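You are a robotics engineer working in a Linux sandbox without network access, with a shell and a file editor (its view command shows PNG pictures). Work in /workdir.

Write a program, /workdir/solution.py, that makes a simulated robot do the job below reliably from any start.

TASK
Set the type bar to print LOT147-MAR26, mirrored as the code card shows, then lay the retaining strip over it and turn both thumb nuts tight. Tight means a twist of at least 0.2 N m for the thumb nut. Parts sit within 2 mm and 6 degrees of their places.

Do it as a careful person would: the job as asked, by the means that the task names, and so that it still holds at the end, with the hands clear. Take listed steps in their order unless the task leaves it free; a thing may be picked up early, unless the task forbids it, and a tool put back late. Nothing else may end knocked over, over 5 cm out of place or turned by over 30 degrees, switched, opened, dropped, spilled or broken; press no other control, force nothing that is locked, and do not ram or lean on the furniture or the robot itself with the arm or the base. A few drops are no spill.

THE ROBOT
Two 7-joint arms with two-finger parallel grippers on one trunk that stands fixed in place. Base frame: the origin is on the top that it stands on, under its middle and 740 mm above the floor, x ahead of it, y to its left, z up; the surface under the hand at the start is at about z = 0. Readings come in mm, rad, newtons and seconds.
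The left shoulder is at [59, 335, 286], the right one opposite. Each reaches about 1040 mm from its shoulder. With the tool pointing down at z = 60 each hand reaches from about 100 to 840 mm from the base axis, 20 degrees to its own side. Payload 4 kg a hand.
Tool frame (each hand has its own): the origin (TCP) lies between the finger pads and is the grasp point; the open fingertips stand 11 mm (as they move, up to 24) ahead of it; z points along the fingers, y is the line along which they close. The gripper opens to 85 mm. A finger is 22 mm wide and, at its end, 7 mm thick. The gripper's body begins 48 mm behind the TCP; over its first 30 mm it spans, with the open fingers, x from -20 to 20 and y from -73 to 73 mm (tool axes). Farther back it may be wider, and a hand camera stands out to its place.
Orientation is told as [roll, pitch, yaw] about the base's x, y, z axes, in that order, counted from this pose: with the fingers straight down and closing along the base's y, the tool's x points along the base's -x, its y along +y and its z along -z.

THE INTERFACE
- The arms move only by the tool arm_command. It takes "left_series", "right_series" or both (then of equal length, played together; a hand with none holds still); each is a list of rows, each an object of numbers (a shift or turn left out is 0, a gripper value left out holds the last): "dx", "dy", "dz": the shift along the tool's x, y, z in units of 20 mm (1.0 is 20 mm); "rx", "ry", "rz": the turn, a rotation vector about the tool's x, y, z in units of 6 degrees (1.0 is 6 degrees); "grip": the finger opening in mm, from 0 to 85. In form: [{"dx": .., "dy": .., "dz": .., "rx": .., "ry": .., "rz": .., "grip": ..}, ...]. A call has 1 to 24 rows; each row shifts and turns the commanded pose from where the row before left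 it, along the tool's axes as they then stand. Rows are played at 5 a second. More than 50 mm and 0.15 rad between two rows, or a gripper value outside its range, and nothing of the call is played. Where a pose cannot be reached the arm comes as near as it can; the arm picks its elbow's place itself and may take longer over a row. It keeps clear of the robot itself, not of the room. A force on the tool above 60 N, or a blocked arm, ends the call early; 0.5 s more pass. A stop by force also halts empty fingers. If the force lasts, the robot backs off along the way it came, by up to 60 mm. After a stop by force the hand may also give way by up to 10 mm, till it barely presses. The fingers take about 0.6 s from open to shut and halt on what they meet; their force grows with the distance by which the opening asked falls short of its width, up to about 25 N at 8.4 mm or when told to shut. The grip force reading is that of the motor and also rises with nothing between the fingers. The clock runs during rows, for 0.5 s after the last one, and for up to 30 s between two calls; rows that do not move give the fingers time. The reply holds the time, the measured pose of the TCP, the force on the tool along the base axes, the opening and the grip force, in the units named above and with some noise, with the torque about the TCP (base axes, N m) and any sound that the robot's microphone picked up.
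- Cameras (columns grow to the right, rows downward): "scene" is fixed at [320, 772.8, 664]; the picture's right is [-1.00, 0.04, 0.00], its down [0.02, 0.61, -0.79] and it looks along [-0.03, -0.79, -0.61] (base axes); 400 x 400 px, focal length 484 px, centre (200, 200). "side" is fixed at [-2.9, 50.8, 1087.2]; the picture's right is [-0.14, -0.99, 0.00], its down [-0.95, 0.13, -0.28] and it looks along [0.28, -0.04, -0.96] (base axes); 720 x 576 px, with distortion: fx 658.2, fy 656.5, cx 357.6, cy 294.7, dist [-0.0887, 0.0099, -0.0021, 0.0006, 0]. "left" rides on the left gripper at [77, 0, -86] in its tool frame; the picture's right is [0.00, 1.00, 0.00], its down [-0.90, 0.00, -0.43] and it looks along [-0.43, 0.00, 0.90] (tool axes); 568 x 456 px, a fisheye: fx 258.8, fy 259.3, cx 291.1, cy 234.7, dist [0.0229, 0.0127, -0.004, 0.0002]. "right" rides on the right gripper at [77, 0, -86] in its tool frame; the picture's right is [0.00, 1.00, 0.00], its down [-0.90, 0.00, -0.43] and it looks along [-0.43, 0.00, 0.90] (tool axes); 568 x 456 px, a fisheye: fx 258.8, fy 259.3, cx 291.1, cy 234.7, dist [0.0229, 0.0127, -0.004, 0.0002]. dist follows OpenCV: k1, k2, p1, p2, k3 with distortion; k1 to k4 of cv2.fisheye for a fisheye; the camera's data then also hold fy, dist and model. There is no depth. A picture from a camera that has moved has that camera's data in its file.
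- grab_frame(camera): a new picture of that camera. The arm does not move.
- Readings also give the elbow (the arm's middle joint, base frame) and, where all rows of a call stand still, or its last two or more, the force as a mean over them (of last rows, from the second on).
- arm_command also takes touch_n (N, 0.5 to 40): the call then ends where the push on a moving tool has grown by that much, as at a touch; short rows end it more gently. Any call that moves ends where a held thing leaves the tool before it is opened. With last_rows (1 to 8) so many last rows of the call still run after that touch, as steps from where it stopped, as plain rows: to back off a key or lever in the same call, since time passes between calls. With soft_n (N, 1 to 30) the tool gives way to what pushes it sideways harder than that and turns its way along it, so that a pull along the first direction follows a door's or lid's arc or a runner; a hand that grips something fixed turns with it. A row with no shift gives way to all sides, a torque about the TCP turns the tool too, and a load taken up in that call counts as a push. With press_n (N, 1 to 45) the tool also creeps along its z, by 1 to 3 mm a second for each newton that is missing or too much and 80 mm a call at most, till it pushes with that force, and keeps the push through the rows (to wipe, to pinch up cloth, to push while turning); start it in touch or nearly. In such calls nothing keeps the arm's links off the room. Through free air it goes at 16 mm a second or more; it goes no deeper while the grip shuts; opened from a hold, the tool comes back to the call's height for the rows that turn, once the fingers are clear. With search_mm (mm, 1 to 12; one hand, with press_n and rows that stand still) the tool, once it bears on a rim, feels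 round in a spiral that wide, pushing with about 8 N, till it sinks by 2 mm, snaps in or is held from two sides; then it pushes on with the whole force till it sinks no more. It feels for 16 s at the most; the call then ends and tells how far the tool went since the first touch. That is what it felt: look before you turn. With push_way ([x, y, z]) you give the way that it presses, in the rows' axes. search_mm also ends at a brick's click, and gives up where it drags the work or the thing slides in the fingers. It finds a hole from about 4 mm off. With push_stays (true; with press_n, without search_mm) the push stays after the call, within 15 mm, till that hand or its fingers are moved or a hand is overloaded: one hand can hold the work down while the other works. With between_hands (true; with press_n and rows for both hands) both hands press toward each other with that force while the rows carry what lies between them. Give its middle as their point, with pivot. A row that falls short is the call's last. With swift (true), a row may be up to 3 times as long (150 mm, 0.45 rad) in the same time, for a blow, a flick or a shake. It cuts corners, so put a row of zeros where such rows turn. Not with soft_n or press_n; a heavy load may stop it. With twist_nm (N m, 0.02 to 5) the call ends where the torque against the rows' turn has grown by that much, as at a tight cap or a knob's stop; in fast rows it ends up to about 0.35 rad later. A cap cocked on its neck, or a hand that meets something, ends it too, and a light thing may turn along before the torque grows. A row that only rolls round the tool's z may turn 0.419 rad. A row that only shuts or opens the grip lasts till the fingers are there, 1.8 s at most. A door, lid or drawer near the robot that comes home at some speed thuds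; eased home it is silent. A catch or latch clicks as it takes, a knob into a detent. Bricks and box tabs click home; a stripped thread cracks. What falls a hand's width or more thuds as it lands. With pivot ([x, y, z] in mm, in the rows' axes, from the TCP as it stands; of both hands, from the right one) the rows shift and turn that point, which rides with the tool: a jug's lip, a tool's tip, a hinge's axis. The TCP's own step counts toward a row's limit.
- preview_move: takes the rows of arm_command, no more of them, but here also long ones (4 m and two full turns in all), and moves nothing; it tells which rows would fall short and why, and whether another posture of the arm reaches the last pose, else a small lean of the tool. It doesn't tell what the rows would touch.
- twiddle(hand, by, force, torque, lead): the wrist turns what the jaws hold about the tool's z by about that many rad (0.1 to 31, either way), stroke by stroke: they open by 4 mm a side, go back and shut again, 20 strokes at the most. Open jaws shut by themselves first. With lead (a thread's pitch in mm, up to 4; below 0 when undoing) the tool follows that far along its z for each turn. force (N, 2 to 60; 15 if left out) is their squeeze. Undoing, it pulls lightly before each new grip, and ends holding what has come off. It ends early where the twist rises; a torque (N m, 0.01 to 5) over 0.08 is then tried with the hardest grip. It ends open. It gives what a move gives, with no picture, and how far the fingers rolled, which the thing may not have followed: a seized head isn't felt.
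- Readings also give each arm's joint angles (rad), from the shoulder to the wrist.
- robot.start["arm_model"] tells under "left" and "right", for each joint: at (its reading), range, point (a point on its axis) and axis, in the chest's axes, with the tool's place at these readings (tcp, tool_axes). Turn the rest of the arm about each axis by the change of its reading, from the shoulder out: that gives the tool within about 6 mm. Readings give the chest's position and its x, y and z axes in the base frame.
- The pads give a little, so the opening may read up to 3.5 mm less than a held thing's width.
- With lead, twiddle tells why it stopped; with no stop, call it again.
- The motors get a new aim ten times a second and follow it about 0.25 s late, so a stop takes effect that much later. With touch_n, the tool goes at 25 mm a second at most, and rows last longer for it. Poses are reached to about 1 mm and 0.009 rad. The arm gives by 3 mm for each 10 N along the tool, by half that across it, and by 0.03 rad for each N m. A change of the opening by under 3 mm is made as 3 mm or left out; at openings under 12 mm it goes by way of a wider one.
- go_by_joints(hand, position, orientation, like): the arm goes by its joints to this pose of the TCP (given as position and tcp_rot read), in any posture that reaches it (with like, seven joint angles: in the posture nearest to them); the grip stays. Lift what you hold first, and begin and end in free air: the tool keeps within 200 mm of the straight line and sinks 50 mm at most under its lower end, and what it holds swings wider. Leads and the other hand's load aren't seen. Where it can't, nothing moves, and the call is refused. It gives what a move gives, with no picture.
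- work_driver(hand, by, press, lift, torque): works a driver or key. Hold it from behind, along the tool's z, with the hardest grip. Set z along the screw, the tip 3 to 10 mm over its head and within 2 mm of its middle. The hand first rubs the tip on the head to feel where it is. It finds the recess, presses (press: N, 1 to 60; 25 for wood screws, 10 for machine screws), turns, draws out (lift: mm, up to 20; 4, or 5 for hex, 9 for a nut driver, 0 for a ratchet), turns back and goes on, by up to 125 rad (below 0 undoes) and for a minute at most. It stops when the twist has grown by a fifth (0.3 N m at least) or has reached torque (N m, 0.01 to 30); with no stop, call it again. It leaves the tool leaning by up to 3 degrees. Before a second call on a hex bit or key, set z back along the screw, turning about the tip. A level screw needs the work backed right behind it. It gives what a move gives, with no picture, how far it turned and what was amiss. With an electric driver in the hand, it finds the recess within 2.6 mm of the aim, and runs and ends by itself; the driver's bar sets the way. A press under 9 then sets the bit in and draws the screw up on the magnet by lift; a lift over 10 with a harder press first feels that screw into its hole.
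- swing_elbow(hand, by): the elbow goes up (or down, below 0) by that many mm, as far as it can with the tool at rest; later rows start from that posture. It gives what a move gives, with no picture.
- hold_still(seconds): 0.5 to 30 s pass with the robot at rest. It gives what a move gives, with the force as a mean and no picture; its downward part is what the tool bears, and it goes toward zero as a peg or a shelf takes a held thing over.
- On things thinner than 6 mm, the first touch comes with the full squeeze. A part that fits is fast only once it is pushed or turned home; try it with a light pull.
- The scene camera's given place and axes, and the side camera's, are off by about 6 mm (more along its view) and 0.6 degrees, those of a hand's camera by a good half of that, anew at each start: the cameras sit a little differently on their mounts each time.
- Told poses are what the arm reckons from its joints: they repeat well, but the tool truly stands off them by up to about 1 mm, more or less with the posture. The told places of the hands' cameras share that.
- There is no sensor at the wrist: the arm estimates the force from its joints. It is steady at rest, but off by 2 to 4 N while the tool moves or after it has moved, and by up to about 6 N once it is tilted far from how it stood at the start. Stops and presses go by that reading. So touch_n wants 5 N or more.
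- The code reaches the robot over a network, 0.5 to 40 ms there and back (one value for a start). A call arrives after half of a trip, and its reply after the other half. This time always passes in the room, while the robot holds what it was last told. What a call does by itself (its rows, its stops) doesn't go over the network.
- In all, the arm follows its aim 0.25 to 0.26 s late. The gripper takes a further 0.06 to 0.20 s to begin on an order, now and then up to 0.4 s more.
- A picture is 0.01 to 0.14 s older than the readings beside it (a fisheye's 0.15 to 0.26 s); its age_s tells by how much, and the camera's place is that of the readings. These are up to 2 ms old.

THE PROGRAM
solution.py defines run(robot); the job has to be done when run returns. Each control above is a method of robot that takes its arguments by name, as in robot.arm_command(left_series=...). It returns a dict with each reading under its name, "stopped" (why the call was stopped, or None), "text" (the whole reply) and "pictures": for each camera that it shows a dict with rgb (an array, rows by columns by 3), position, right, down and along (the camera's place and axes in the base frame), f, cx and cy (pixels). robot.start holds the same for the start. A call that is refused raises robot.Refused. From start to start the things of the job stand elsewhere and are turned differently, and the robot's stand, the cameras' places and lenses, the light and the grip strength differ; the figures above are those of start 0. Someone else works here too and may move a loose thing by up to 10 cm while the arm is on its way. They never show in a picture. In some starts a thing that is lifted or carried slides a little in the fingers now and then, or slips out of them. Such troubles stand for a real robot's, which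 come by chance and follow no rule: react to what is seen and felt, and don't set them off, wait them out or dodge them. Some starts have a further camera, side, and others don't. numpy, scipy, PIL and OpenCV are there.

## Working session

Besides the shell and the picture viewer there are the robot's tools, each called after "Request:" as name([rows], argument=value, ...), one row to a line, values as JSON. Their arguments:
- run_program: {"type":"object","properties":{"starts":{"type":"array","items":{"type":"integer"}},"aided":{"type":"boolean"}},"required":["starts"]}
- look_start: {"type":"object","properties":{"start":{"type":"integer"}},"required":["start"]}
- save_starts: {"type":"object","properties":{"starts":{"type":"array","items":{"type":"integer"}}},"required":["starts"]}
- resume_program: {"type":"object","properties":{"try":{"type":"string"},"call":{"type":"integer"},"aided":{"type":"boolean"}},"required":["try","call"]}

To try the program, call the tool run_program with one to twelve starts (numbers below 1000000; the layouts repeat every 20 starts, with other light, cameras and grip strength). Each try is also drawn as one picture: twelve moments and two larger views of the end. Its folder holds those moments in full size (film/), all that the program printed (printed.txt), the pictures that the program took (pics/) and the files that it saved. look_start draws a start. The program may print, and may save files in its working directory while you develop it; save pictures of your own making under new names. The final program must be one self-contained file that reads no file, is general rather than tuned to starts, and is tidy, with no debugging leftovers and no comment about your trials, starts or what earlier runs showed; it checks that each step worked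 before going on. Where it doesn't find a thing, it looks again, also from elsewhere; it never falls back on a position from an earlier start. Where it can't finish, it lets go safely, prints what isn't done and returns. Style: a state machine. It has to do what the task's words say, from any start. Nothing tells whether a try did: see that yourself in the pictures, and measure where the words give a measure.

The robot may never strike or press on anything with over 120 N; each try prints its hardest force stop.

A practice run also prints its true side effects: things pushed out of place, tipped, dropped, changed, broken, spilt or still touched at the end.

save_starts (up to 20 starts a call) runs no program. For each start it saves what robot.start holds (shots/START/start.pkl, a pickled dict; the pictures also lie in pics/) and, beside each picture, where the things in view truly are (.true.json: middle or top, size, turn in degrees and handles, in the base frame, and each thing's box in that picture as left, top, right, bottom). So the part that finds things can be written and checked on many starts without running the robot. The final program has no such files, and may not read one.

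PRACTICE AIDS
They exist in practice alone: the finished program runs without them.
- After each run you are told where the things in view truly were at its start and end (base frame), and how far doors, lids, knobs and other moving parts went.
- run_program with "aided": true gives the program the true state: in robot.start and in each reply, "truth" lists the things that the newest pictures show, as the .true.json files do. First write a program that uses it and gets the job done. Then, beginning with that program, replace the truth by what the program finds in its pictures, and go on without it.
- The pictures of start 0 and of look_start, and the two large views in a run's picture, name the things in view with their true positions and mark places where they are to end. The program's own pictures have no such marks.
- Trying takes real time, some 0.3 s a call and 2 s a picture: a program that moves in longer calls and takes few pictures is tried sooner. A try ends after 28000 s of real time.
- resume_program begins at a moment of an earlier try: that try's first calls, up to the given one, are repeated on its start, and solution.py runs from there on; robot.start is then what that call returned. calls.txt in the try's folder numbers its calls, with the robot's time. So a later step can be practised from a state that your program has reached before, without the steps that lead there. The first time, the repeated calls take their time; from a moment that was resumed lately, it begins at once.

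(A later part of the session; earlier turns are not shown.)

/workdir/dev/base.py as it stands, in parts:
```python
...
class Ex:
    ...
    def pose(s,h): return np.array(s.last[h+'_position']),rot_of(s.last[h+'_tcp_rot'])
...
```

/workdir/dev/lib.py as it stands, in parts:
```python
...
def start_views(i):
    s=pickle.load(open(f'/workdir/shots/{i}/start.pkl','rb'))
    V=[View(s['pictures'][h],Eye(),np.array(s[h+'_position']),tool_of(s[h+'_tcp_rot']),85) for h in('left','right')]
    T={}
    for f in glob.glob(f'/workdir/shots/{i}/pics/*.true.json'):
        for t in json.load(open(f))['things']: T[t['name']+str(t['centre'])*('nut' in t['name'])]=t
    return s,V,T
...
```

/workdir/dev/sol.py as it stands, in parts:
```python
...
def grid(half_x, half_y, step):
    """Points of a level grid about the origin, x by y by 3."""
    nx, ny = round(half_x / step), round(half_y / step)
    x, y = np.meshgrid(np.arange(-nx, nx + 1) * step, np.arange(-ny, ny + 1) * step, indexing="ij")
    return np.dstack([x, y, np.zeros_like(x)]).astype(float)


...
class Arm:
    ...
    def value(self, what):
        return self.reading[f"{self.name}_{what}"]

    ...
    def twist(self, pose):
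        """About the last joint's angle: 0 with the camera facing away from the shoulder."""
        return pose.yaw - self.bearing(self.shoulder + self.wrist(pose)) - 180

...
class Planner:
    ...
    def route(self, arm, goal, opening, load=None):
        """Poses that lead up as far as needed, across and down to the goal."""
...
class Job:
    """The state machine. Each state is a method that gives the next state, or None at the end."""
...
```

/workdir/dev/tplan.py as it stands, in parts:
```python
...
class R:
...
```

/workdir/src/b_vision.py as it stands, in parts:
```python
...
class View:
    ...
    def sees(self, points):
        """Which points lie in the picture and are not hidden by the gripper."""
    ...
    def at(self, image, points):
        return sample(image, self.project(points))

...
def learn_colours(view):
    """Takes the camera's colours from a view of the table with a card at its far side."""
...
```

Request:
run_program(starts=[81,88,89,121,128,129,141,148,149,85], aided=true)

```text
start 81: the program ran to its end; ended at 52 s after 13 calls; force stops 0; side effects: none; picture: runs/031_start81/film.png
truly, at the start (base frame, mm): letter l slug middle [305.0, -383.0, 21.0], turned -54.0 degrees; letter o slug middle [256.0, -415.0, 21.0], turned -61.0 degrees; letter t slug middle [316.0, 184.0, 21.0], turned 75.0 degrees; figure one slug middle [359.0, 126.0, 21.0], turned -105.0 degrees; figure four slug middle [305.0, -489.0, 21.0], turned -59.0 degrees; figure seven slug middle [328.0, 227.0, 21.0], turned -110.0 degrees; dash slug middle [396.0, 253.0, 21.0], turned -101.0 degrees; letter m slug middle [371.0, 168.0, 21.0], turned -110.0 degrees; letter a slug middle [340.0, 269.0, 21.0], turned -103.0 degrees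; letter r slug middle [281.0, -347.0, 21.0], turned 128.0 degrees; figure two slug middle [232.0, -378.0, 21.0], turned 126.0 degrees; figure six slug middle [384.0, 210.0, 21.0], turned -103.0 degrees; retaining strip middle [445.0, -100.0, 16.0], turned -90.0 degrees; thumb nut middle [484.0, -277.0, 6.0], turned 149.0 degrees; thumb nut middle [378.0, -79.0, 6.0], turned -16.0 degrees; code card middle [616.0, 98.0, 133.0], turned -90.0 degrees
truly, at the end (base frame, mm): letter l slug middle [305.0, -383.0, 21.0], turned -54.0 degrees; letter o slug middle [256.0, -415.0, 21.0], turned -61.0 degrees; letter t slug middle [316.0, 184.0, 21.0], turned 75.0 degrees; figure one slug middle [359.0, 126.0, 21.0], turned -105.0 degrees; figure four slug middle [305.0, -489.0, 21.0], turned -59.0 degrees; figure seven slug middle [328.0, 227.0, 21.0], turned -110.0 degrees; dash slug middle [396.0, 253.0, 21.0], turned -101.0 degrees; letter m slug middle [371.0, 168.0, 21.0], turned -110.0 degrees; letter a slug middle [340.0, 269.0, 21.0], turned -103.0 degrees; letter r slug middle [281.0, -347.0, 21.0], turned 128.0 degrees; figure two slug middle [232.0, -378.0, 21.0], turned 126.0 degrees; figure six slug middle [384.0, 210.0, 21.0], turned -103.0 degrees; retaining strip middle [445.0, -100.0, 16.0], turned -90.0 degrees; thumb nut middle [484.0, -277.0, 6.0], turned 149.0 degrees; thumb nut middle [378.0, -79.0, 6.0], turned -16.0 degrees; figure five slug middle [329.0, -420.0, 21.0], turned -61.0 degrees
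Done: the type is set and clamped.

start 88: the program ran to its end; ended at 37 s after 13 calls; force stops 0; side effects: none; picture: runs/031_start88/film.png
truly, at the start (base frame, mm): letter l slug middle [413.0, -370.0, 21.0], turned -84.0 degrees; letter o slug middle [355.0, -373.0, 21.0], turned -91.0 degrees; letter t slug middle [297.0, 140.0, 21.0], turned 79.0 degrees; figure one slug middle [345.0, 85.0, 21.0], turned -101.0 degrees; figure four slug middle [360.0, -461.0, 21.0], turned -89.0 degrees; figure seven slug middle [307.0, 183.0, 21.0], turned -106.0 degrees; dash slug middle [373.0, 214.0, 21.0], turned -97.0 degrees; letter m slug middle [354.0, 128.0, 21.0], turned -106.0 degrees; letter a slug middle [316.0, 226.0, 21.0], turned -99.0 degrees; letter r slug middle [411.0, -326.0, 21.0], turned 98.0 degrees; figure two slug middle [353.0, -329.0, 21.0], turned 96.0 degrees; figure six slug middle [363.0, 171.0, 21.0], turned -99.0 degrees; retaining strip middle [445.0, -100.0, 16.0], turned -90.0 degrees; thumb nut middle [377.0, -14.0, 6.0], turned -122.0 degrees; thumb nut middle [225.0, -339.0, 6.0], turned 21.0 degrees; type leaflet middle [599.0, -373.0, 133.0], turned -87.0 degrees
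truly, at the end (base frame, mm): letter l slug middle [413.0, -370.0, 21.0], turned -84.0 degrees; letter o slug middle [355.0, -373.0, 21.0], turned -91.0 degrees; letter t slug middle [297.0, 140.0, 21.0], turned 79.0 degrees; figure one slug middle [345.0, 85.0, 21.0], turned -101.0 degrees; figure four slug middle [360.0, -461.0, 21.0], turned -89.0 degrees; figure seven slug middle [307.0, 183.0, 21.0], turned -106.0 degrees; dash slug middle [373.0, 214.0, 21.0], turned -97.0 degrees; letter m slug middle [354.0, 128.0, 21.0], turned -106.0 degrees; letter a slug middle [316.0, 226.0, 21.0], turned -99.0 degrees; letter r slug middle [411.0, -326.0, 21.0], turned 98.0 degrees; figure two slug middle [353.0, -329.0, 21.0], turned 96.0 degrees; figure six slug middle [363.0, 171.0, 21.0], turned -99.0 degrees; retaining strip middle [445.0, -100.0, 16.0], turned -90.0 degrees; thumb nut middle [377.0, -14.0, 6.0], turned -122.0 degrees; thumb nut middle [225.0, -339.0, 6.0], turned 21.0 degrees; letter f slug middle [357.0, -417.0, 21.0], turned -86.0 degrees
Done: the type is set and clamped.

start 89: the program ran to its end; ended at 43 s after 13 calls; force stops 0; side effects: none; picture: runs/031_start89/film.png
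truly, at the start (base frame, mm): letter l slug middle [381.0, -330.0, 21.0], turned -68.0 degrees; letter o slug middle [327.0, -350.0, 21.0], turned -75.0 degrees; letter t slug middle [382.0, 206.0, 21.0], turned 87.0 degrees; figure one slug middle [437.0, 158.0, 21.0], turned -93.0 degrees; figure four slug middle [356.0, -433.0, 21.0], turned -73.0 degrees; figure seven slug middle [385.0, 250.0, 21.0], turned -98.0 degrees; dash slug middle [445.0, 290.0, 21.0], turned -89.0 degrees; letter m slug middle [440.0, 202.0, 21.0], turned -98.0 degrees; letter a slug middle [387.0, 294.0, 21.0], turned -91.0 degrees; letter r slug middle [367.0, -289.0, 21.0], turned 114.0 degrees; figure two slug middle [312.0, -308.0, 21.0], turned 112.0 degrees; figure six slug middle [442.0, 246.0, 21.0], turned -91.0 degrees; retaining strip middle [445.0, -50.0, 16.0], turned -90.0 degrees; thumb nut middle [516.0, 63.0, 6.0], turned -136.0 degrees; thumb nut middle [521.0, -101.0, 6.0], turned -131.0 degrees; figure three slug middle [379.0, 162.0, 21.0], turned -96.0 degrees
truly, at the end (base frame, mm): letter l slug middle [381.0, -330.0, 21.0], turned -68.0 degrees; letter o slug middle [327.0, -350.0, 21.0], turned -75.0 degrees; letter t slug middle [382.0, 206.0, 21.0], turned 87.0 degrees; figure one slug middle [437.0, 158.0, 21.0], turned -93.0 degrees; figure four slug middle [356.0, -433.0, 21.0], turned -73.0 degrees; figure seven slug middle [385.0, 250.0, 21.0], turned -98.0 degrees; dash slug middle [445.0, 290.0, 21.0], turned -89.0 degrees; letter m slug middle [440.0, 202.0, 21.0], turned -98.0 degrees; letter a slug middle [387.0, 294.0, 21.0], turned -91.0 degrees; letter r slug middle [367.0, -289.0, 21.0], turned 114.0 degrees; figure two slug middle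 [312.0, -308.0, 21.0], turned 112.0 degrees; figure six slug middle [442.0, 246.0, 21.0], turned -91.0 degrees; retaining strip middle [445.0, -50.0, 16.0], turned -90.0 degrees; thumb nut middle [516.0, 63.0, 6.0], turned -136.0 degrees; thumb nut middle [521.0, -101.0, 6.0], turned -131.0 degrees; letter f slug middle [341.0, -391.0, 21.0], turned -70.0 degrees
Done: the type is set and clamped.

start 121: the program ran to its end; ended at 39 s after 13 calls; force stops 0; side effects: none; picture: runs/031_start121/film.png
truly, at the start (base frame, mm): letter l slug middle [305.0, -383.0, 21.0], turned -54.0 degrees; letter o slug middle [256.0, -415.0, 21.0], turned -61.0 degrees; letter t slug middle [316.0, 184.0, 21.0], turned 75.0 degrees; figure one slug middle [359.0, 126.0, 21.0], turned -105.0 degrees; figure four slug middle [305.0, -489.0, 21.0], turned -59.0 degrees; figure seven slug middle [328.0, 227.0, 21.0], turned -110.0 degrees; dash slug middle [396.0, 253.0, 21.0], turned -101.0 degrees; letter m slug middle [371.0, 168.0, 21.0], turned -110.0 degrees; letter a slug middle [340.0, 269.0, 21.0], turned -103.0 degrees; letter r slug middle [281.0, -347.0, 21.0], turned 128.0 degrees; figure two slug middle [232.0, -378.0, 21.0], turned 126.0 degrees; figure six slug middle [384.0, 210.0, 21.0], turned -103.0 degrees; retaining strip middle [445.0, -100.0, 16.0], turned -90.0 degrees; thumb nut middle [484.0, -277.0, 6.0], turned 149.0 degrees; thumb nut middle [378.0, -79.0, 6.0], turned -16.0 degrees; code card middle [616.0, 98.0, 133.0], turned -90.0 degrees
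truly, at the end (base frame, mm): letter l slug middle [305.0, -383.0, 21.0], turned -54.0 degrees; letter o slug middle [256.0, -415.0, 21.0], turned -61.0 degrees; letter t slug middle [316.0, 184.0, 21.0], turned 75.0 degrees; figure one slug middle [359.0, 126.0, 21.0], turned -105.0 degrees; figure four slug middle [305.0, -489.0, 21.0], turned -59.0 degrees; figure seven slug middle [328.0, 227.0, 21.0], turned -110.0 degrees; dash slug middle [396.0, 253.0, 21.0], turned -101.0 degrees; letter m slug middle [371.0, 168.0, 21.0], turned -110.0 degrees; letter a slug middle [340.0, 269.0, 21.0], turned -103.0 degrees; letter r slug middle [281.0, -347.0, 21.0], turned 128.0 degrees; figure two slug middle [232.0, -378.0, 21.0], turned 126.0 degrees; figure six slug middle [384.0, 210.0, 21.0], turned -103.0 degrees; retaining strip middle [445.0, -100.0, 16.0], turned -90.0 degrees; thumb nut middle [484.0, -277.0, 6.0], turned 149.0 degrees; thumb nut middle [378.0, -79.0, 6.0], turned -16.0 degrees; figure five slug middle [329.0, -420.0, 21.0], turned -61.0 degrees
Done: the type is set and clamped.

start 128: the program ran to its end; ended at 39 s after 13 calls; force stops 0; side effects: none; picture: runs/031_start128/film.png
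truly, at the start (base frame, mm): letter l slug middle [413.0, -370.0, 21.0], turned -84.0 degrees; letter o slug middle [355.0, -373.0, 21.0], turned -91.0 degrees; letter t slug middle [297.0, 140.0, 21.0], turned 79.0 degrees; figure one slug middle [345.0, 85.0, 21.0], turned -101.0 degrees; figure four slug middle [360.0, -461.0, 21.0], turned -89.0 degrees; figure seven slug middle [307.0, 183.0, 21.0], turned -106.0 degrees; dash slug middle [373.0, 214.0, 21.0], turned -97.0 degrees; letter m slug middle [354.0, 128.0, 21.0], turned -106.0 degrees; letter a slug middle [316.0, 226.0, 21.0], turned -99.0 degrees; letter r slug middle [411.0, -326.0, 21.0], turned 98.0 degrees; figure two slug middle [353.0, -329.0, 21.0], turned 96.0 degrees; figure six slug middle [363.0, 171.0, 21.0], turned -99.0 degrees; retaining strip middle [445.0, -100.0, 16.0], turned -90.0 degrees; thumb nut middle [377.0, -14.0, 6.0], turned -122.0 degrees; thumb nut middle [225.0, -339.0, 6.0], turned 21.0 degrees; type leaflet middle [599.0, -373.0, 133.0], turned -87.0 degrees
truly, at the end (base frame, mm): letter l slug middle [413.0, -370.0, 21.0], turned -84.0 degrees; letter o slug middle [355.0, -373.0, 21.0], turned -91.0 degrees; letter t slug middle [297.0, 140.0, 21.0], turned 79.0 degrees; figure one slug middle [345.0, 85.0, 21.0], turned -101.0 degrees; figure four slug middle [360.0, -461.0, 21.0], turned -89.0 degrees; figure seven slug middle [307.0, 183.0, 21.0], turned -106.0 degrees; dash slug middle [373.0, 214.0, 21.0], turned -97.0 degrees; letter m slug middle [354.0, 128.0, 21.0], turned -106.0 degrees; letter a slug middle [316.0, 226.0, 21.0], turned -99.0 degrees; letter r slug middle [411.0, -326.0, 21.0], turned 98.0 degrees; figure two slug middle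 [353.0, -329.0, 21.0], turned 96.0 degrees; figure six slug middle [363.0, 171.0, 21.0], turned -99.0 degrees; retaining strip middle [445.0, -100.0, 16.0], turned -90.0 degrees; thumb nut middle [377.0, -14.0, 6.0], turned -122.0 degrees; thumb nut middle [225.0, -339.0, 6.0], turned 21.0 degrees; letter f slug middle [357.0, -417.0, 21.0], turned -86.0 degrees
Done: the type is set and clamped.

start 129: the program ran to its end; ended at 41 s after 12 calls; force stops 0; side effects: none; picture: runs/031_start129/film.png
truly, at the start (base frame, mm): letter l slug middle [381.0, -331.0, 21.0], turned -68.0 degrees; letter o slug middle [327.0, -350.0, 21.0], turned -75.0 degrees; letter t slug middle [382.0, 206.0, 21.0], turned 87.0 degrees; figure one slug middle [437.0, 158.0, 21.0], turned -93.0 degrees; figure four slug middle [356.0, -433.0, 21.0], turned -73.0 degrees; figure seven slug middle [385.0, 250.0, 21.0], turned -98.0 degrees; dash slug middle [445.0, 290.0, 21.0], turned -89.0 degrees; letter m slug middle [440.0, 202.0, 21.0], turned -98.0 degrees; letter a slug middle [388.0, 294.0, 21.0], turned -91.0 degrees; letter r slug middle [367.0, -289.0, 21.0], turned 114.0 degrees; figure two slug middle [312.0, -308.0, 21.0], turned 112.0 degrees; figure six slug middle [443.0, 246.0, 21.0], turned -91.0 degrees; retaining strip middle [445.0, -50.0, 16.0], turned -90.0 degrees; thumb nut middle [516.0, 62.0, 6.0], turned -136.0 degrees; thumb nut middle [521.0, -102.0, 6.0], turned -131.0 degrees; type leaflet middle [679.0, -285.0, 133.0], turned -85.0 degrees
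truly, at the end (base frame, mm): letter l slug middle [381.0, -331.0, 21.0], turned -68.0 degrees; letter o slug middle [327.0, -350.0, 21.0], turned -75.0 degrees; letter t slug middle [382.0, 206.0, 21.0], turned 87.0 degrees; figure one slug middle [437.0, 158.0, 21.0], turned -93.0 degrees; figure four slug middle [356.0, -433.0, 21.0], turned -73.0 degrees; figure seven slug middle [385.0, 250.0, 21.0], turned -98.0 degrees; dash slug middle [445.0, 290.0, 21.0], turned -89.0 degrees; letter m slug middle [440.0, 202.0, 21.0], turned -98.0 degrees; letter a slug middle [388.0, 294.0, 21.0], turned -91.0 degrees; letter r slug middle [367.0, -289.0, 21.0], turned 114.0 degrees; figure two slug middle [312.0, -308.0, 21.0], turned 112.0 degrees; figure six slug middle [443.0, 246.0, 21.0], turned -91.0 degrees; retaining strip middle [445.0, -50.0, 16.0], turned -90.0 degrees; thumb nut middle [516.0, 62.0, 6.0], turned -136.0 degrees; thumb nut middle [521.0, -102.0, 6.0], turned -131.0 degrees; letter f slug middle [341.0, -391.0, 21.0], turned -70.0 degrees
Done: the type is set and clamped.

start 141: the program ran to its end; ended at 39 s after 13 calls; force stops 0; side effects: none; picture: runs/031_start141/film.png
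truly, at the start (base frame, mm): letter l slug middle [305.0, -383.0, 21.0], turned -54.0 degrees; letter o slug middle [256.0, -415.0, 21.0], turned -61.0 degrees; letter t slug middle [316.0, 184.0, 21.0], turned 75.0 degrees; figure one slug middle [359.0, 126.0, 21.0], turned -105.0 degrees; figure four slug middle [305.0, -489.0, 21.0], turned -59.0 degrees; figure seven slug middle [328.0, 227.0, 21.0], turned -110.0 degrees; dash slug middle [396.0, 253.0, 21.0], turned -101.0 degrees; letter m slug middle [371.0, 168.0, 21.0], turned -110.0 degrees; letter a slug middle [340.0, 269.0, 21.0], turned -103.0 degrees; letter r slug middle [281.0, -347.0, 21.0], turned 128.0 degrees; figure two slug middle [232.0, -378.0, 21.0], turned 126.0 degrees; figure six slug middle [384.0, 210.0, 21.0], turned -103.0 degrees; retaining strip middle [445.0, -100.0, 16.0], turned -90.0 degrees; thumb nut middle [484.0, -277.0, 6.0], turned 149.0 degrees; thumb nut middle [378.0, -79.0, 6.0], turned -16.0 degrees; code card middle [616.0, 98.0, 133.0], turned -90.0 degrees
truly, at the end (base frame, mm): letter l slug middle [305.0, -383.0, 21.0], turned -54.0 degrees; letter o slug middle [256.0, -415.0, 21.0], turned -61.0 degrees; letter t slug middle [316.0, 184.0, 21.0], turned 75.0 degrees; figure one slug middle [359.0, 126.0, 21.0], turned -105.0 degrees; figure four slug middle [305.0, -489.0, 21.0], turned -59.0 degrees; figure seven slug middle [328.0, 227.0, 21.0], turned -110.0 degrees; dash slug middle [396.0, 253.0, 21.0], turned -101.0 degrees; letter m slug middle [371.0, 168.0, 21.0], turned -110.0 degrees; letter a slug middle [340.0, 269.0, 21.0], turned -103.0 degrees; letter r slug middle [281.0, -347.0, 21.0], turned 128.0 degrees; figure two slug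 middle [232.0, -378.0, 21.0], turned 126.0 degrees; figure six slug middle [384.0, 210.0, 21.0], turned -103.0 degrees; retaining strip middle [445.0, -100.0, 16.0], turned -90.0 degrees; thumb nut middle [484.0, -277.0, 6.0], turned 149.0 degrees; thumb nut middle [378.0, -79.0, 6.0], turned -16.0 degrees; figure five slug middle [329.0, -420.0, 21.0], turned -61.0 degrees
Done: the type is set and clamped.

start 148: the program ran to its end; ended at 39 s after 13 calls; force stops 0; side effects: none; picture: runs/031_start148/film.png
truly, at the start (base frame, mm): letter l slug middle [413.0, -370.0, 21.0], turned -84.0 degrees; letter o slug middle [355.0, -373.0, 21.0], turned -91.0 degrees; letter t slug middle [297.0, 140.0, 21.0], turned 79.0 degrees; figure one slug middle [345.0, 85.0, 21.0], turned -101.0 degrees; figure four slug middle [360.0, -461.0, 21.0], turned -89.0 degrees; figure seven slug middle [307.0, 183.0, 21.0], turned -106.0 degrees; dash slug middle [373.0, 214.0, 21.0], turned -97.0 degrees; letter m slug middle [354.0, 128.0, 21.0], turned -106.0 degrees; letter a slug middle [316.0, 226.0, 21.0], turned -99.0 degrees; letter r slug middle [411.0, -326.0, 21.0], turned 98.0 degrees; figure two slug middle [353.0, -329.0, 21.0], turned 96.0 degrees; figure six slug middle [363.0, 171.0, 21.0], turned -99.0 degrees; retaining strip middle [445.0, -100.0, 16.0], turned -90.0 degrees; thumb nut middle [377.0, -14.0, 6.0], turned -122.0 degrees; thumb nut middle [225.0, -339.0, 6.0], turned 21.0 degrees; type leaflet middle [599.0, -373.0, 133.0], turned -87.0 degrees
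truly, at the end (base frame, mm): letter l slug middle [413.0, -370.0, 21.0], turned -84.0 degrees; letter o slug middle [355.0, -373.0, 21.0], turned -91.0 degrees; letter t slug middle [297.0, 140.0, 21.0], turned 79.0 degrees; figure one slug middle [345.0, 85.0, 21.0], turned -101.0 degrees; figure four slug middle [360.0, -461.0, 21.0], turned -89.0 degrees; figure seven slug middle [307.0, 183.0, 21.0], turned -106.0 degrees; dash slug middle [373.0, 214.0, 21.0], turned -97.0 degrees; letter m slug middle [354.0, 128.0, 21.0], turned -106.0 degrees; letter a slug middle [316.0, 226.0, 21.0], turned -99.0 degrees; letter r slug middle [411.0, -326.0, 21.0], turned 98.0 degrees; figure two slug middle [353.0, -329.0, 21.0], turned 96.0 degrees; figure six slug middle [363.0, 171.0, 21.0], turned -99.0 degrees; retaining strip middle [445.0, -100.0, 16.0], turned -90.0 degrees; thumb nut middle [377.0, -14.0, 6.0], turned -122.0 degrees; thumb nut middle [225.0, -339.0, 6.0], turned 21.0 degrees; letter f slug middle [357.0, -417.0, 21.0], turned -86.0 degrees
Done: the type is set and clamped.

start 149: the program ran to its end; ended at 37 s after 12 calls; force stops 0; side effects: none; picture: runs/031_start149/film.png
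truly, at the start (base frame, mm): letter l slug middle [381.0, -331.0, 21.0], turned -68.0 degrees; letter o slug middle [327.0, -350.0, 21.0], turned -75.0 degrees; letter t slug middle [382.0, 206.0, 21.0], turned 87.0 degrees; figure one slug middle [437.0, 158.0, 21.0], turned -93.0 degrees; figure four slug middle [356.0, -433.0, 21.0], turned -73.0 degrees; figure seven slug middle [385.0, 250.0, 21.0], turned -98.0 degrees; dash slug middle [445.0, 290.0, 21.0], turned -89.0 degrees; letter m slug middle [440.0, 202.0, 21.0], turned -98.0 degrees; letter a slug middle [388.0, 294.0, 21.0], turned -91.0 degrees; letter r slug middle [367.0, -289.0, 21.0], turned 114.0 degrees; figure two slug middle [312.0, -308.0, 21.0], turned 112.0 degrees; figure six slug middle [443.0, 246.0, 21.0], turned -91.0 degrees; retaining strip middle [445.0, -50.0, 16.0], turned -90.0 degrees; thumb nut middle [516.0, 62.0, 6.0], turned -136.0 degrees; thumb nut middle [521.0, -102.0, 6.0], turned -131.0 degrees; figure three slug middle [379.0, 162.0, 21.0], turned -96.0 degrees
truly, at the end (base frame, mm): letter l slug middle [381.0, -331.0, 21.0], turned -68.0 degrees; letter o slug middle [327.0, -350.0, 21.0], turned -75.0 degrees; letter t slug middle [382.0, 206.0, 21.0], turned 87.0 degrees; figure one slug middle [437.0, 158.0, 21.0], turned -93.0 degrees; figure four slug middle [356.0, -433.0, 21.0], turned -73.0 degrees; figure seven slug middle [385.0, 250.0, 21.0], turned -98.0 degrees; dash slug middle [445.0, 290.0, 21.0], turned -89.0 degrees; letter m slug middle [440.0, 202.0, 21.0], turned -98.0 degrees; letter a slug middle [388.0, 294.0, 21.0], turned -91.0 degrees; letter r slug middle [367.0, -289.0, 21.0], turned 114.0 degrees; figure two slug middle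 [312.0, -308.0, 21.0], turned 112.0 degrees; figure six slug middle [443.0, 246.0, 21.0], turned -91.0 degrees; retaining strip middle [445.0, -50.0, 16.0], turned -90.0 degrees; thumb nut middle [516.0, 62.0, 6.0], turned -136.0 degrees; thumb nut middle [521.0, -102.0, 6.0], turned -131.0 degrees; letter f slug middle [341.0, -391.0, 21.0], turned -70.0 degrees
Done: the type is set and clamped.

start 85: the program ran to its end; ended at 40 s after 13 calls; force stops 0; side effects: none; picture: runs/031_start85/film.png
truly, at the start (base frame, mm): letter l slug middle [301.0, -376.0, 21.0], turned -112.0 degrees; letter o slug middle [248.0, -352.0, 21.0], turned -119.0 degrees; letter t slug middle [242.0, 161.0, 21.0], turned 95.0 degrees; figure one slug middle [304.0, 121.0, 21.0], turned -85.0 degrees; figure four slug middle [211.0, -432.0, 21.0], turned -117.0 degrees; figure seven slug middle [239.0, 205.0, 21.0], turned -90.0 degrees; dash slug middle [293.0, 253.0, 21.0], turned -81.0 degrees; letter m slug middle [300.0, 165.0, 21.0], turned -90.0 degrees; letter a slug middle [236.0, 248.0, 21.0], turned -83.0 degrees; letter r slug middle [319.0, -336.0, 21.0], turned 70.0 degrees; figure two slug middle [267.0, -312.0, 21.0], turned 68.0 degrees; figure six slug middle [297.0, 209.0, 21.0], turned -83.0 degrees; retaining strip middle [395.0, -100.0, 16.0], turned -90.0 degrees; thumb nut middle [312.0, -178.0, 6.0], turned -180.0 degrees; thumb nut middle [425.0, 81.0, 6.0], turned 90.0 degrees; type leaflet middle [588.0, -335.0, 133.0], turned -98.0 degrees
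truly, at the end (base frame, mm): letter l slug middle [301.0, -376.0, 21.0], turned -112.0 degrees; letter o slug middle [248.0, -352.0, 21.0], turned -119.0 degrees; letter t slug middle [242.0, 161.0, 21.0], turned 95.0 degrees; figure one slug middle [304.0, 121.0, 21.0], turned -85.0 degrees; figure four slug middle [211.0, -432.0, 21.0], turned -117.0 degrees; figure seven slug middle [239.0, 205.0, 21.0], turned -90.0 degrees; dash slug middle [293.0, 253.0, 21.0], turned -81.0 degrees; letter m slug middle [300.0, 165.0, 21.0], turned -90.0 degrees; letter a slug middle [236.0, 248.0, 21.0], turned -83.0 degrees; letter r slug middle [319.0, -336.0, 21.0], turned 70.0 degrees; figure two slug middle [267.0, -312.0, 21.0], turned 68.0 degrees; figure six slug middle [297.0, 209.0, 21.0], turned -83.0 degrees; retaining strip middle [395.0, -100.0, 16.0], turned -90.0 degrees; thumb nut middle [312.0, -178.0, 6.0], turned -180.0 degrees; thumb nut middle [425.0, 81.0, 6.0], turned 90.0 degrees; figure five slug middle [282.0, -416.0, 21.0], turned -119.0 degrees
Done: the type is set and clamped.
```

```bash
cd /workdir/runs; for s in 81 88 89 121 128 129 141 148 149 85; do echo "= $s"; grep "go_by\|!!\|survey\|elbows" 031_start$s/log.txt | cut -c1-215 | sed 's/      call//; s/ F \[.*w / /'; done
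```

```text
= 81
 2 go_by_joints r [418.4, -347.9, 332.9] 85.2   
3 v2 t41 c8 l survey: bar [268.8, -98.8, 0.0]@-90.0 strip [445.1, -98.8, 12.0]@-89.3 nuts ['[485.5, -273.0, 0.0]@-90.0', '[377.5, -78.0, 0.0]@-90.0'] specks 15
elbows right min y ('r', 118.0, -370.9, 701.0, 389.6, -519.5, 329.9) left max y ('l', 129.9, 352.2, 700.0, 389.7, 520.0, 329.8)
= 88
3 v2 t28 c7 l survey: bar [268.8, -101.2, 0.0]@-90.0 strip [447.5, -101.2, 12.0]@-90.0 nuts ['[224.5, -336.0, 0.0]@-90.0', '[379.0, -15.0, 0.0]@-90.0'] specks 15
elbows right min y ('r', 135.9, -351.1, 698.9, 395.7, -515.8, 329.5) left max y ('l', 137.9, 340.0, 698.9, 389.8, 520.5, 329.3)
= 89
 2 go_by_joints r [404.3, -259.1, 326.9] 85.2   
3 v2 t32 c8 l survey: bar [267.5, -51.2, 0.0]@-90.0 strip [443.8, -50.0, 12.0]@-90.0 nuts ['[520.0, -100.5, 0.0]@-90.0', '[517.0, 63.0, 0.0]@-90.0'] specks 15
elbows right min y ('r', 129.9, -352.0, 699.9, 389.9, -520.2, 330.4) left max y ('l', 125.1, 362.0, 700.3, 389.7, 520.3, 329.5)
= 121
2 v2 t28 c8 l survey: bar [267.5, -98.8, 0.0]@-90.0 strip [442.5, -97.5, 12.0]@-90.0 nuts ['[481.0, -279.0, 0.0]@-90.0', '[377.5, -79.5, 0.0]@-90.0'] specks 15
elbows right min y ('r', 104.0, -468.0, 681.1, 396.2, -389.8, 290.4) left max y ('l', 126.1, 361.0, 700.0, 389.9, 520.0, 329.7)
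= 128
3 v2 t28 c8 l survey: bar [266.2, -102.5, 0.0]@-90.0 strip [441.9, -103.7, 12.0]@-89.4 nuts ['[224.5, -339.0, 0.0]@-90.0', '[376.0, -18.0, 0.0]@-90.0'] specks 15
elbows right min y ('r', 136.0, -343.9, 699.0, 389.6, -519.7, 331.1) left max y ('l', 140.1, 340.0, 698.9, 389.5, 520.5, 328.8)
= 129
2 v2 t27 c11 l survey: bar [266.9, -49.9, 0.0]@-90.7 strip [446.8, -47.4, 12.0]@-90.8 nuts ['[523.0, -100.5, 0.0]@-90.7', '[520.0, 66.0, 0.0]@-90.7'] specks 15
elbows right min y ('r', 112.0, -389.1, 699.0, 390.1, -520.0, 329.5) left max y ('l', 121.9, 366.0, 700.9, 389.7, 519.9, 328.9)
= 141
3 v2 t28 c8 l survey: bar [265.5, -101.2, 0.0]@-91.1 strip [446.2, -103.8, 12.0]@-90.0 nuts ['[482.5, -277.5, 0.0]@-91.1', '[382.0, -82.5, 0.0]@-91.1'] specks 15
elbows right min y ('r', 139.9, -339.0, 699.0, 390.4, -519.0, 330.6) left max y ('l', 126.0, 361.1, 700.1, 389.7, 520.2, 331.2)
= 148
3 v2 t28 c8 l survey: bar [261.9, -98.7, 0.0]@-91.1 strip [439.4, -98.7, 12.0]@-91.2 nuts ['[218.5, -336.0, 0.0]@-91.1', '[377.5, -13.5, 0.0]@-91.1'] specks 15
elbows right min y ('r', 134.0, -348.0, 700.1, 390.2, -519.8, 331.5) left max y ('l', 130.0, 352.1, 700.1, 389.6, 520.5, 329.7)
= 149
2 v2 t27 c8 l survey: bar [262.5, -53.8, 0.0]@-90.0 strip [439.4, -51.2, 12.0]@-90.8 nuts ['[518.5, -106.5, 0.0]@-90.0', '[514.0, 58.5, 0.0]@-90.0'] specks 15
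elbows right min y ('r', 104.1, -404.1, 698.1, 390.4, -520.2, 329.4) left max y ('l', 125.0, 360.0, 700.0, 389.9, 519.9, 329.9)
= 85
3 v2 t28 c9 l survey: bar [216.2, -102.5, 0.0]@-90.0 strip [392.1, -102.4, 12.0]@-90.6 nuts ['[310.0, -180.0, 0.0]@-90.0', '[419.5, 78.0, 0.0]@-90.0'] specks 15
elbows right min y ('r', 132.1, -349.1, 700.0, 390.3, -519.7, 330.7) left max y ('l', 134.1, 346.9, 700.0, 388.7, 520.0, 330.7)
```

Request:
save_starts(starts=[200,201,202,203,204,205,206,207,208,209,210,211,212,213,214,215,216,217,218,219])

```text
shots/200: start.pkl, pics/000_scene.true.json, pics/000_right.true.json, pics/000_left.true.json, pics/000_side.true.json
shots/201: start.pkl, pics/000_scene.true.json, pics/000_right.true.json, pics/000_left.true.json, pics/000_side.true.json
shots/202: start.pkl, pics/000_scene.true.json, pics/000_right.true.json, pics/000_left.true.json, pics/000_side.true.json
shots/203: start.pkl, pics/000_scene.true.json, pics/000_right.true.json, pics/000_left.true.json, pics/000_side.true.json
shots/204: start.pkl, pics/000_scene.true.json, pics/000_right.true.json, pics/000_left.true.json, pics/000_side.true.json
shots/205: start.pkl, pics/000_scene.true.json, pics/000_right.true.json, pics/000_left.true.json, pics/000_side.true.json
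shots/206: start.pkl, pics/000_scene.true.json, pics/000_right.true.json, pics/000_left.true.json, pics/000_side.true.json
shots/207: start.pkl, pics/000_scene.true.json, pics/000_right.true.json, pics/000_left.true.json, pics/000_side.true.json
shots/208: start.pkl, pics/000_scene.true.json, pics/000_right.true.json, pics/000_left.true.json, pics/000_side.true.json
shots/209: start.pkl, pics/000_scene.true.json, pics/000_right.true.json, pics/000_left.true.json, pics/000_side.true.json
shots/210: start.pkl, pics/000_scene.true.json, pics/000_right.true.json, pics/000_left.true.json, pics/000_side.true.json
shots/211: start.pkl, pics/000_scene.true.json, pics/000_right.true.json, pics/000_left.true.json, pics/000_side.true.json
shots/212: start.pkl, pics/000_scene.true.json, pics/000_right.true.json, pics/000_left.true.json, pics/000_side.true.json
shots/213: start.pkl, pics/000_scene.true.json, pics/000_right.true.json, pics/000_left.true.json, pics/000_side.true.json
shots/214: start.pkl, pics/000_scene.true.json, pics/000_right.true.json, pics/000_left.true.json, pics/000_side.true.json
shots/215: start.pkl, pics/000_scene.true.json, pics/000_right.true.json, pics/000_left.true.json, pics/000_side.true.json
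shots/216: start.pkl, pics/000_scene.true.json, pics/000_right.true.json, pics/000_left.true.json, pics/000_side.true.json
shots/217: start.pkl, pics/000_scene.true.json, pics/000_right.true.json, pics/000_left.true.json, pics/000_side.true.json
shots/218: start.pkl, pics/000_scene.true.json, pics/000_right.true.json, pics/000_left.true.json, pics/000_side.true.json
shots/219: start.pkl, pics/000_scene.true.json, pics/000_right.true.json, pics/000_left.true.json, pics/000_side.true.json
```

Request:
save_starts(starts=[220,221,222,223,224,225,226,227,228,229,230,231,232,233,234,235,236,237,238,239])

```text
shots/220: start.pkl, pics/000_scene.true.json, pics/000_right.true.json, pics/000_left.true.json, pics/000_side.true.json
shots/221: start.pkl, pics/000_scene.true.json, pics/000_right.true.json, pics/000_left.true.json, pics/000_side.true.json
shots/222: start.pkl, pics/000_scene.true.json, pics/000_right.true.json, pics/000_left.true.json, pics/000_side.true.json
shots/223: start.pkl, pics/000_scene.true.json, pics/000_right.true.json, pics/000_left.true.json, pics/000_side.true.json
shots/224: start.pkl, pics/000_scene.true.json, pics/000_right.true.json, pics/000_left.true.json, pics/000_side.true.json
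shots/225: start.pkl, pics/000_scene.true.json, pics/000_right.true.json, pics/000_left.true.json, pics/000_side.true.json
shots/226: start.pkl, pics/000_scene.true.json, pics/000_right.true.json, pics/000_left.true.json, pics/000_side.true.json
shots/227: start.pkl, pics/000_scene.true.json, pics/000_right.true.json, pics/000_left.true.json, pics/000_side.true.json
shots/228: start.pkl, pics/000_scene.true.json, pics/000_right.true.json, pics/000_left.true.json, pics/000_side.true.json
shots/229: start.pkl, pics/000_scene.true.json, pics/000_right.true.json, pics/000_left.true.json, pics/000_side.true.json
shots/230: start.pkl, pics/000_scene.true.json, pics/000_right.true.json, pics/000_left.true.json, pics/000_side.true.json
shots/231: start.pkl, pics/000_scene.true.json, pics/000_right.true.json, pics/000_left.true.json, pics/000_side.true.json
shots/232: start.pkl, pics/000_scene.true.json, pics/000_right.true.json, pics/000_left.true.json, pics/000_side.true.json
shots/233: start.pkl, pics/000_scene.true.json, pics/000_right.true.json, pics/000_left.true.json, pics/000_side.true.json
shots/234: start.pkl, pics/000_scene.true.json, pics/000_right.true.json, pics/000_left.true.json, pics/000_side.true.json
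shots/235: start.pkl, pics/000_scene.true.json, pics/000_right.true.json, pics/000_left.true.json, pics/000_side.true.json
shots/236: start.pkl, pics/000_scene.true.json, pics/000_right.true.json, pics/000_left.true.json, pics/000_side.true.json
shots/237: start.pkl, pics/000_scene.true.json, pics/000_right.true.json, pics/000_left.true.json, pics/000_side.true.json
shots/238: start.pkl, pics/000_scene.true.json, pics/000_right.true.json, pics/000_left.true.json, pics/000_side.true.json
shots/239: start.pkl, pics/000_scene.true.json, pics/000_right.true.json, pics/000_left.true.json, pics/000_side.true.json
```

```bash
cd /workdir/dev; cat > t63.py <<'E'
from tplan import *
for i in range(200,240):
    s,V,T=start_views(i)
    for v in V: learn_colours(v)
    j=Job(R(i)); out=[]
    for arm in j.arms:
        try: j.planner.route(arm,arm.parking,85); r='ok'
        except Trouble as e: r='!!'+str(e)
        out.append(f"{arm.name[0]} {np.round(arm.pose.p).astype(int).tolist()} {'C' if arm.is_contorted else ' '} tw{arm.twist(arm.pose):.0f}/{math.degrees(arm.value('joint angles')[6])*arm.twist_sense:.0f} {r}")
    tones=[]
    for v in V:
        sl=[v.at(v.tone,np.array(t['centre'])+[0,0,17]+grid(6,8,2)) for k,t in T.items() if 'slug' in k and v.sees(np.array(t['centre'])+[0,0,17.])]
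        st=np.array(T['retaining strip']['centre'])+np.array([[x,y,4.] for x in (-15,15) for y in range(-100,101,20)])
        tones.append(f"w{v.eye.wood:.2f} d{v.eye.paper-v.eye.wood:.2f} sl{np.median(sl) if sl else 0:.2f} st{np.median(v.at(v.tone,st)[v.sees(st)]) if v.sees(st).any() else 0:.1f}")
    print(i,' | '.join(out),'|',' | '.join(tones))
E
python t63.py
```

```text
200 l [430, 162, 290]   tw-156/-147 ok | r [435, -148, 325]   tw154/142 ok | w-0.49 d0.40 sl0.61 st1.7 | w-0.36 d0.37 sl0.62 st2.3
201 l [450, 91, 291]   tw-149/-138 ok | r [437, -324, 273]   tw179/133 ok | w-0.64 d0.56 sl0.64 st1.7 | w-0.79 d0.65 sl0.74 st2.3
202 l [433, 153, 278]   tw-155/-142 ok | r [462, -287, 359]   tw174/147 ok | w-0.45 d0.40 sl0.67 st2.9 | w-0.68 d0.58 sl0.70 st2.1
203 l [439, 135, 294]   tw-153/-138 ok | r [416, -195, 330]   tw159/147 ok | w-0.45 d0.37 sl0.42 st2.8 | w-0.50 d0.38 sl0.33 st2.1
204 l [435, 148, 312]   tw-154/-145 ok | r [489, -236, 288]   tw168/142 ok | w-0.52 d0.47 sl0.67 st2.7 | w-0.58 d0.46 sl0.54 st1.9
205 l [539, 70, 310]   tw-152/-142 ok | r [342, -308, 360] C tw175/127 ok | w-0.33 d0.32 sl0.62 st2.9 | w-0.38 d0.39 sl0.64 st2.3
206 l [469, 275, 323]   tw-172/-153 ok | r [432, -158, 290]   tw155/142 ok | w-0.48 d0.47 sl0.67 st3.2 | w-0.67 d0.54 sl0.73 st2.6
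207 l [442, 317, 279]   tw-178/-139 ok | r [439, -134, 348]   tw153/143 ok | w-0.55 d0.44 sl0.77 st3.0 | w-0.35 d0.40 sl0.58 st2.4
208 l [456, 56, 365]   tw-145/-140 ok | r [358, -289, 358] C tw172/133 ok | w-0.52 d0.46 sl0.60 st2.6 | w-0.59 d0.52 sl0.57 st1.8
209 l [449, 94, 258]   tw-149/-137 ok | r [516, -348, 267]   tw-178/-152 ok | w-0.64 d0.56 sl0.53 st2.7 | w-0.75 d0.64 sl0.63 st1.8
210 l [366, 87, 338]   tw-142/-138 ok | r [464, -282, 363]   tw173/147 ok | w-0.55 d0.50 sl0.59 st2.4 | w-0.67 d0.56 sl0.69 st2.2
211 l [363, 100, 342]   tw-143/-139 ok | r [496, -222, 303]   tw166/141 ok | w-0.48 d0.44 sl0.64 st2.4 | w-0.58 d0.47 sl0.47 st1.2
212 l [426, 170, 339]   tw-156/-149 ok | r [477, -260, 299]   tw170/140 ok | w-0.35 d0.33 sl0.28 st1.4 | w-0.50 d0.48 sl0.59 st2.0
213 l [364, 95, 355]   tw-142/-139 ok | r [423, -182, 317]   tw158/140 ok | w-0.52 d0.45 sl0.52 st1.6 | w-0.48 d0.40 sl0.66 st2.5
214 l [435, 150, 284]   tw-154/-139 ok | r [474, -266, 316]   tw171/140 ok | w-0.61 d0.49 sl0.73 st2.9 | w-0.55 d0.52 sl0.77 st2.2
215 l [369, 72, 337]   tw-140/-136 ok | r [434, -327, 310] C tw180/138 ok | w-0.65 d0.51 sl0.52 st2.8 | w-0.60 d0.58 sl0.67 st1.9
216 l [420, 185, 318]   tw-158/-148 ok | r [436, -144, 299]   tw154/142 ok | w-0.56 d0.52 sl0.66 st2.4 | w-0.59 d0.51 sl0.70 st2.4
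217 l [365, 92, 343]   tw-142/-139 ok | r [495, -226, 284]   tw166/139 ok | w-0.44 d0.41 sl0.49 st0.8 | w-0.57 d0.53 sl0.78 st1.9
218 l [465, 282, 310]   tw-173/-149 ok | r [452, -85, 337]   tw148/140 ok | w-0.52 d0.44 sl0.58 st2.3 | w-0.53 d0.48 sl0.69 st2.3
219 l [453, 82, 320]   tw-148/-141 ok | r [412, -202, 340]   tw160/138 ok | w-0.49 d0.41 sl0.59 st2.9 | w-0.52 d0.45 sl0.62 st2.2
220 l [358, 118, 365]   tw-145/-141 ok | r [536, -273, 266]   tw173/146 ok | w-0.55 d0.46 sl0.71 st3.1 | w-0.54 d0.49 sl0.00 st2.2
221 l [538, 78, 322]   tw-152/-141 ok | r [529, -462, 287]   tw-164/-142 ok | w-0.47 d0.37 sl0.43 st2.0 | w-0.50 d0.44 sl0.72 st2.0
222 l [443, 125, 330]   tw-152/-142 ok | r [476, -263, 273]   tw171/140 ok | w-0.56 d0.46 sl0.52 st2.4 | w-0.67 d0.61 sl0.76 st2.0
223 l [365, 91, 347]   tw-142/-138 ok | r [483, -250, 258]   tw169/137 ok | w-0.50 d0.42 sl0.59 st2.9 | w-0.65 d0.54 sl0.68 st1.7
224 l [361, 104, 364]   tw-143/-139 ok | r [490, -236, 256]   tw168/144 ok | w-0.69 d0.54 sl0.67 st2.6 | w-0.63 d0.51 sl0.65 st2.2
225 l [459, 32, 365]   tw-143/-140 ok | r [382, -257, 343] C tw167/131 ok | w-0.51 d0.36 sl0.57 st2.4 | w-0.41 d0.35 sl0.62 st2.4
226 l [494, 227, 290]   tw-167/-136 ok | r [532, -219, 256]   tw167/144 ok | w-0.38 d0.35 sl0.62 st3.1 | w-0.55 d0.50 sl0.49 st1.7
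227 l [525, 355, 283]   tw177/146 ok | r [434, -152, 357]   tw154/143 ok | w-0.58 d0.50 sl0.78 st2.7 | w-0.51 d0.48 sl0.61 st1.4
228 l [459, 23, 364]   tw-143/-142 ok | r [539, -406, 256]   tw-171/-147 ok | w-0.41 d0.37 sl0.57 st2.5 | w-0.57 d0.50 sl0.69 st1.8
229 l [359, 113, 357]   tw-144/-140 ok | r [488, -239, 320]   tw168/142 ok | w-0.58 d0.47 sl0.48 st2.3 | w-0.54 d0.43 sl0.72 st2.3
230 l [444, 119, 282]   tw-151/-136 ok | r [460, -289, 267]   tw174/133 ok | w-0.51 d0.41 sl0.43 st2.6 | w-0.60 d0.52 sl0.81 st2.3
231 l [432, 159, 272]   tw-155/-143 ok | r [398, -231, 358]   tw164/145 ok | w-0.68 d0.56 sl0.30 st2.6 | w-0.78 d0.60 sl0.68 st1.7
232 l [425, 176, 359]   tw-157/-152 ok | r [493, -231, 306]   tw167/145 ok | w-0.62 d0.54 sl0.69 st2.8 | w-0.83 d0.62 sl0.55 st0.9
233 l [425, 175, 351]   tw-157/-150 ok | r [409, -211, 358]   tw161/140 ok | w-0.52 d0.45 sl0.64 st3.1 | w-0.51 d0.46 sl0.70 st2.7
234 l [361, 105, 362]   tw-143/-139 ok | r [477, -262, 266]   tw171/138 ok | w-0.48 d0.34 sl0.09 st-0.2 | w-0.50 d0.48 sl0.80 st2.0
235 l [437, 141, 266]   tw-154/-142 ok | r [484, -369, 321]   tw-175/-146 ok | w-0.45 d0.37 sl0.71 st2.2 | w-0.51 d0.46 sl0.71 st1.9
236 l [419, 188, 332]   tw-159/-151 ok | r [429, -165, 363]   tw156/144 ok | w-0.38 d0.37 sl0.68 st2.8 | w-0.44 d0.35 sl0.29 st1.6
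237 l [436, 147, 288]   tw-154/-142 ok | r [467, -280, 280]   tw173/134 ok | w-0.35 d0.37 sl0.64 st3.6 | w-0.68 d0.48 sl0.74 st2.5
238 l [392, 240, 352] C tw-165/-129 ok | r [450, -92, 273]   tw149/137 ok | w-0.45 d0.46 sl0.55 st3.0 | w-0.51 d0.48 sl0.72 st2.9
239 l [432, 158, 359]   tw-155/-147 ok | r [402, -224, 351]   tw163/142 ok | w-0.57 d0.44 sl0.57 st1.6 | w-0.49 d0.43 sl0.47 st1.7
```

```bash
cd /workdir; ls; ls src dev; cat mk.sh; wc -l src/*
```

```text
dev
mk.sh
pics
runs
shots
solution.py
src
src_bak1
src_bak2
src_bak3
start0
v
dev:
ba.py
base.py
base2.py
cal1.py
d0.npy
e1.py
e2.py
e3.py
e4.py
e5.py
e6.py
e7.py
ed.py
edge.py
ex1.py
ex2.py
ex3.py
ex4.py
ex5.py
ex6.py
ex7.py
ex8.py
ex9.py
exd.py
exe.py
exf.py
exg.py
exk.py
exn.py
exs.py
geo.py
hook.py
lib.py
nutviews.pkl
sol.py
t1.py
t10.py
t11.py
t12.py
t13.py
t14.py
t15.py
t2.py
t20.py
t21.py
t22.py
t23.py
t24.py
t25.py
t3.py
t30.py
t31.py
t32.py
t33.py
t34.py
t35.py
t36.py
t37.py
t38.py
t39.py
t4.py
t40.py
t41.py
t42.py
t43.py
t44.py
t45.py
t46.py
t47.py
t5.py
t50.py
t51.py
t52.py
t53.py
t54.py
t55.py
t56.py
t57.py
t58.py
t59.py
t6.py
t60.py
t61.out
t61.py
t62.py
t63.py
t7.py
t8.py
t9.py
tfall.py
tplan.py
vw.py
x004.npy

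src:
a_head.py
b_vision.py
c_arm.py
d_parts.py
e_scene.py
f_plan.py
g_job.py
#!/bin/bash
cd /workdir
if [ "$1" = final ]; then cat src/[a-y]_*.py > solution.py; else cat src/[a-y]_*.py dev/hook.py $1 > solution.py; fi
mkdir -p /tmp/chk; cd /tmp/chk; PYTHONDONTWRITEBYTECODE=1 PYTHONPATH=$PYTHONPATH:/workdir python -c "import solution" && wc -l /workdir/solution.py; date
   182 src/a_head.py
   453 src/b_vision.py
   226 src/c_arm.py
   328 src/d_parts.py
   204 src/e_scene.py
   172 src/f_plan.py
   404 src/g_job.py
  1969 total
```

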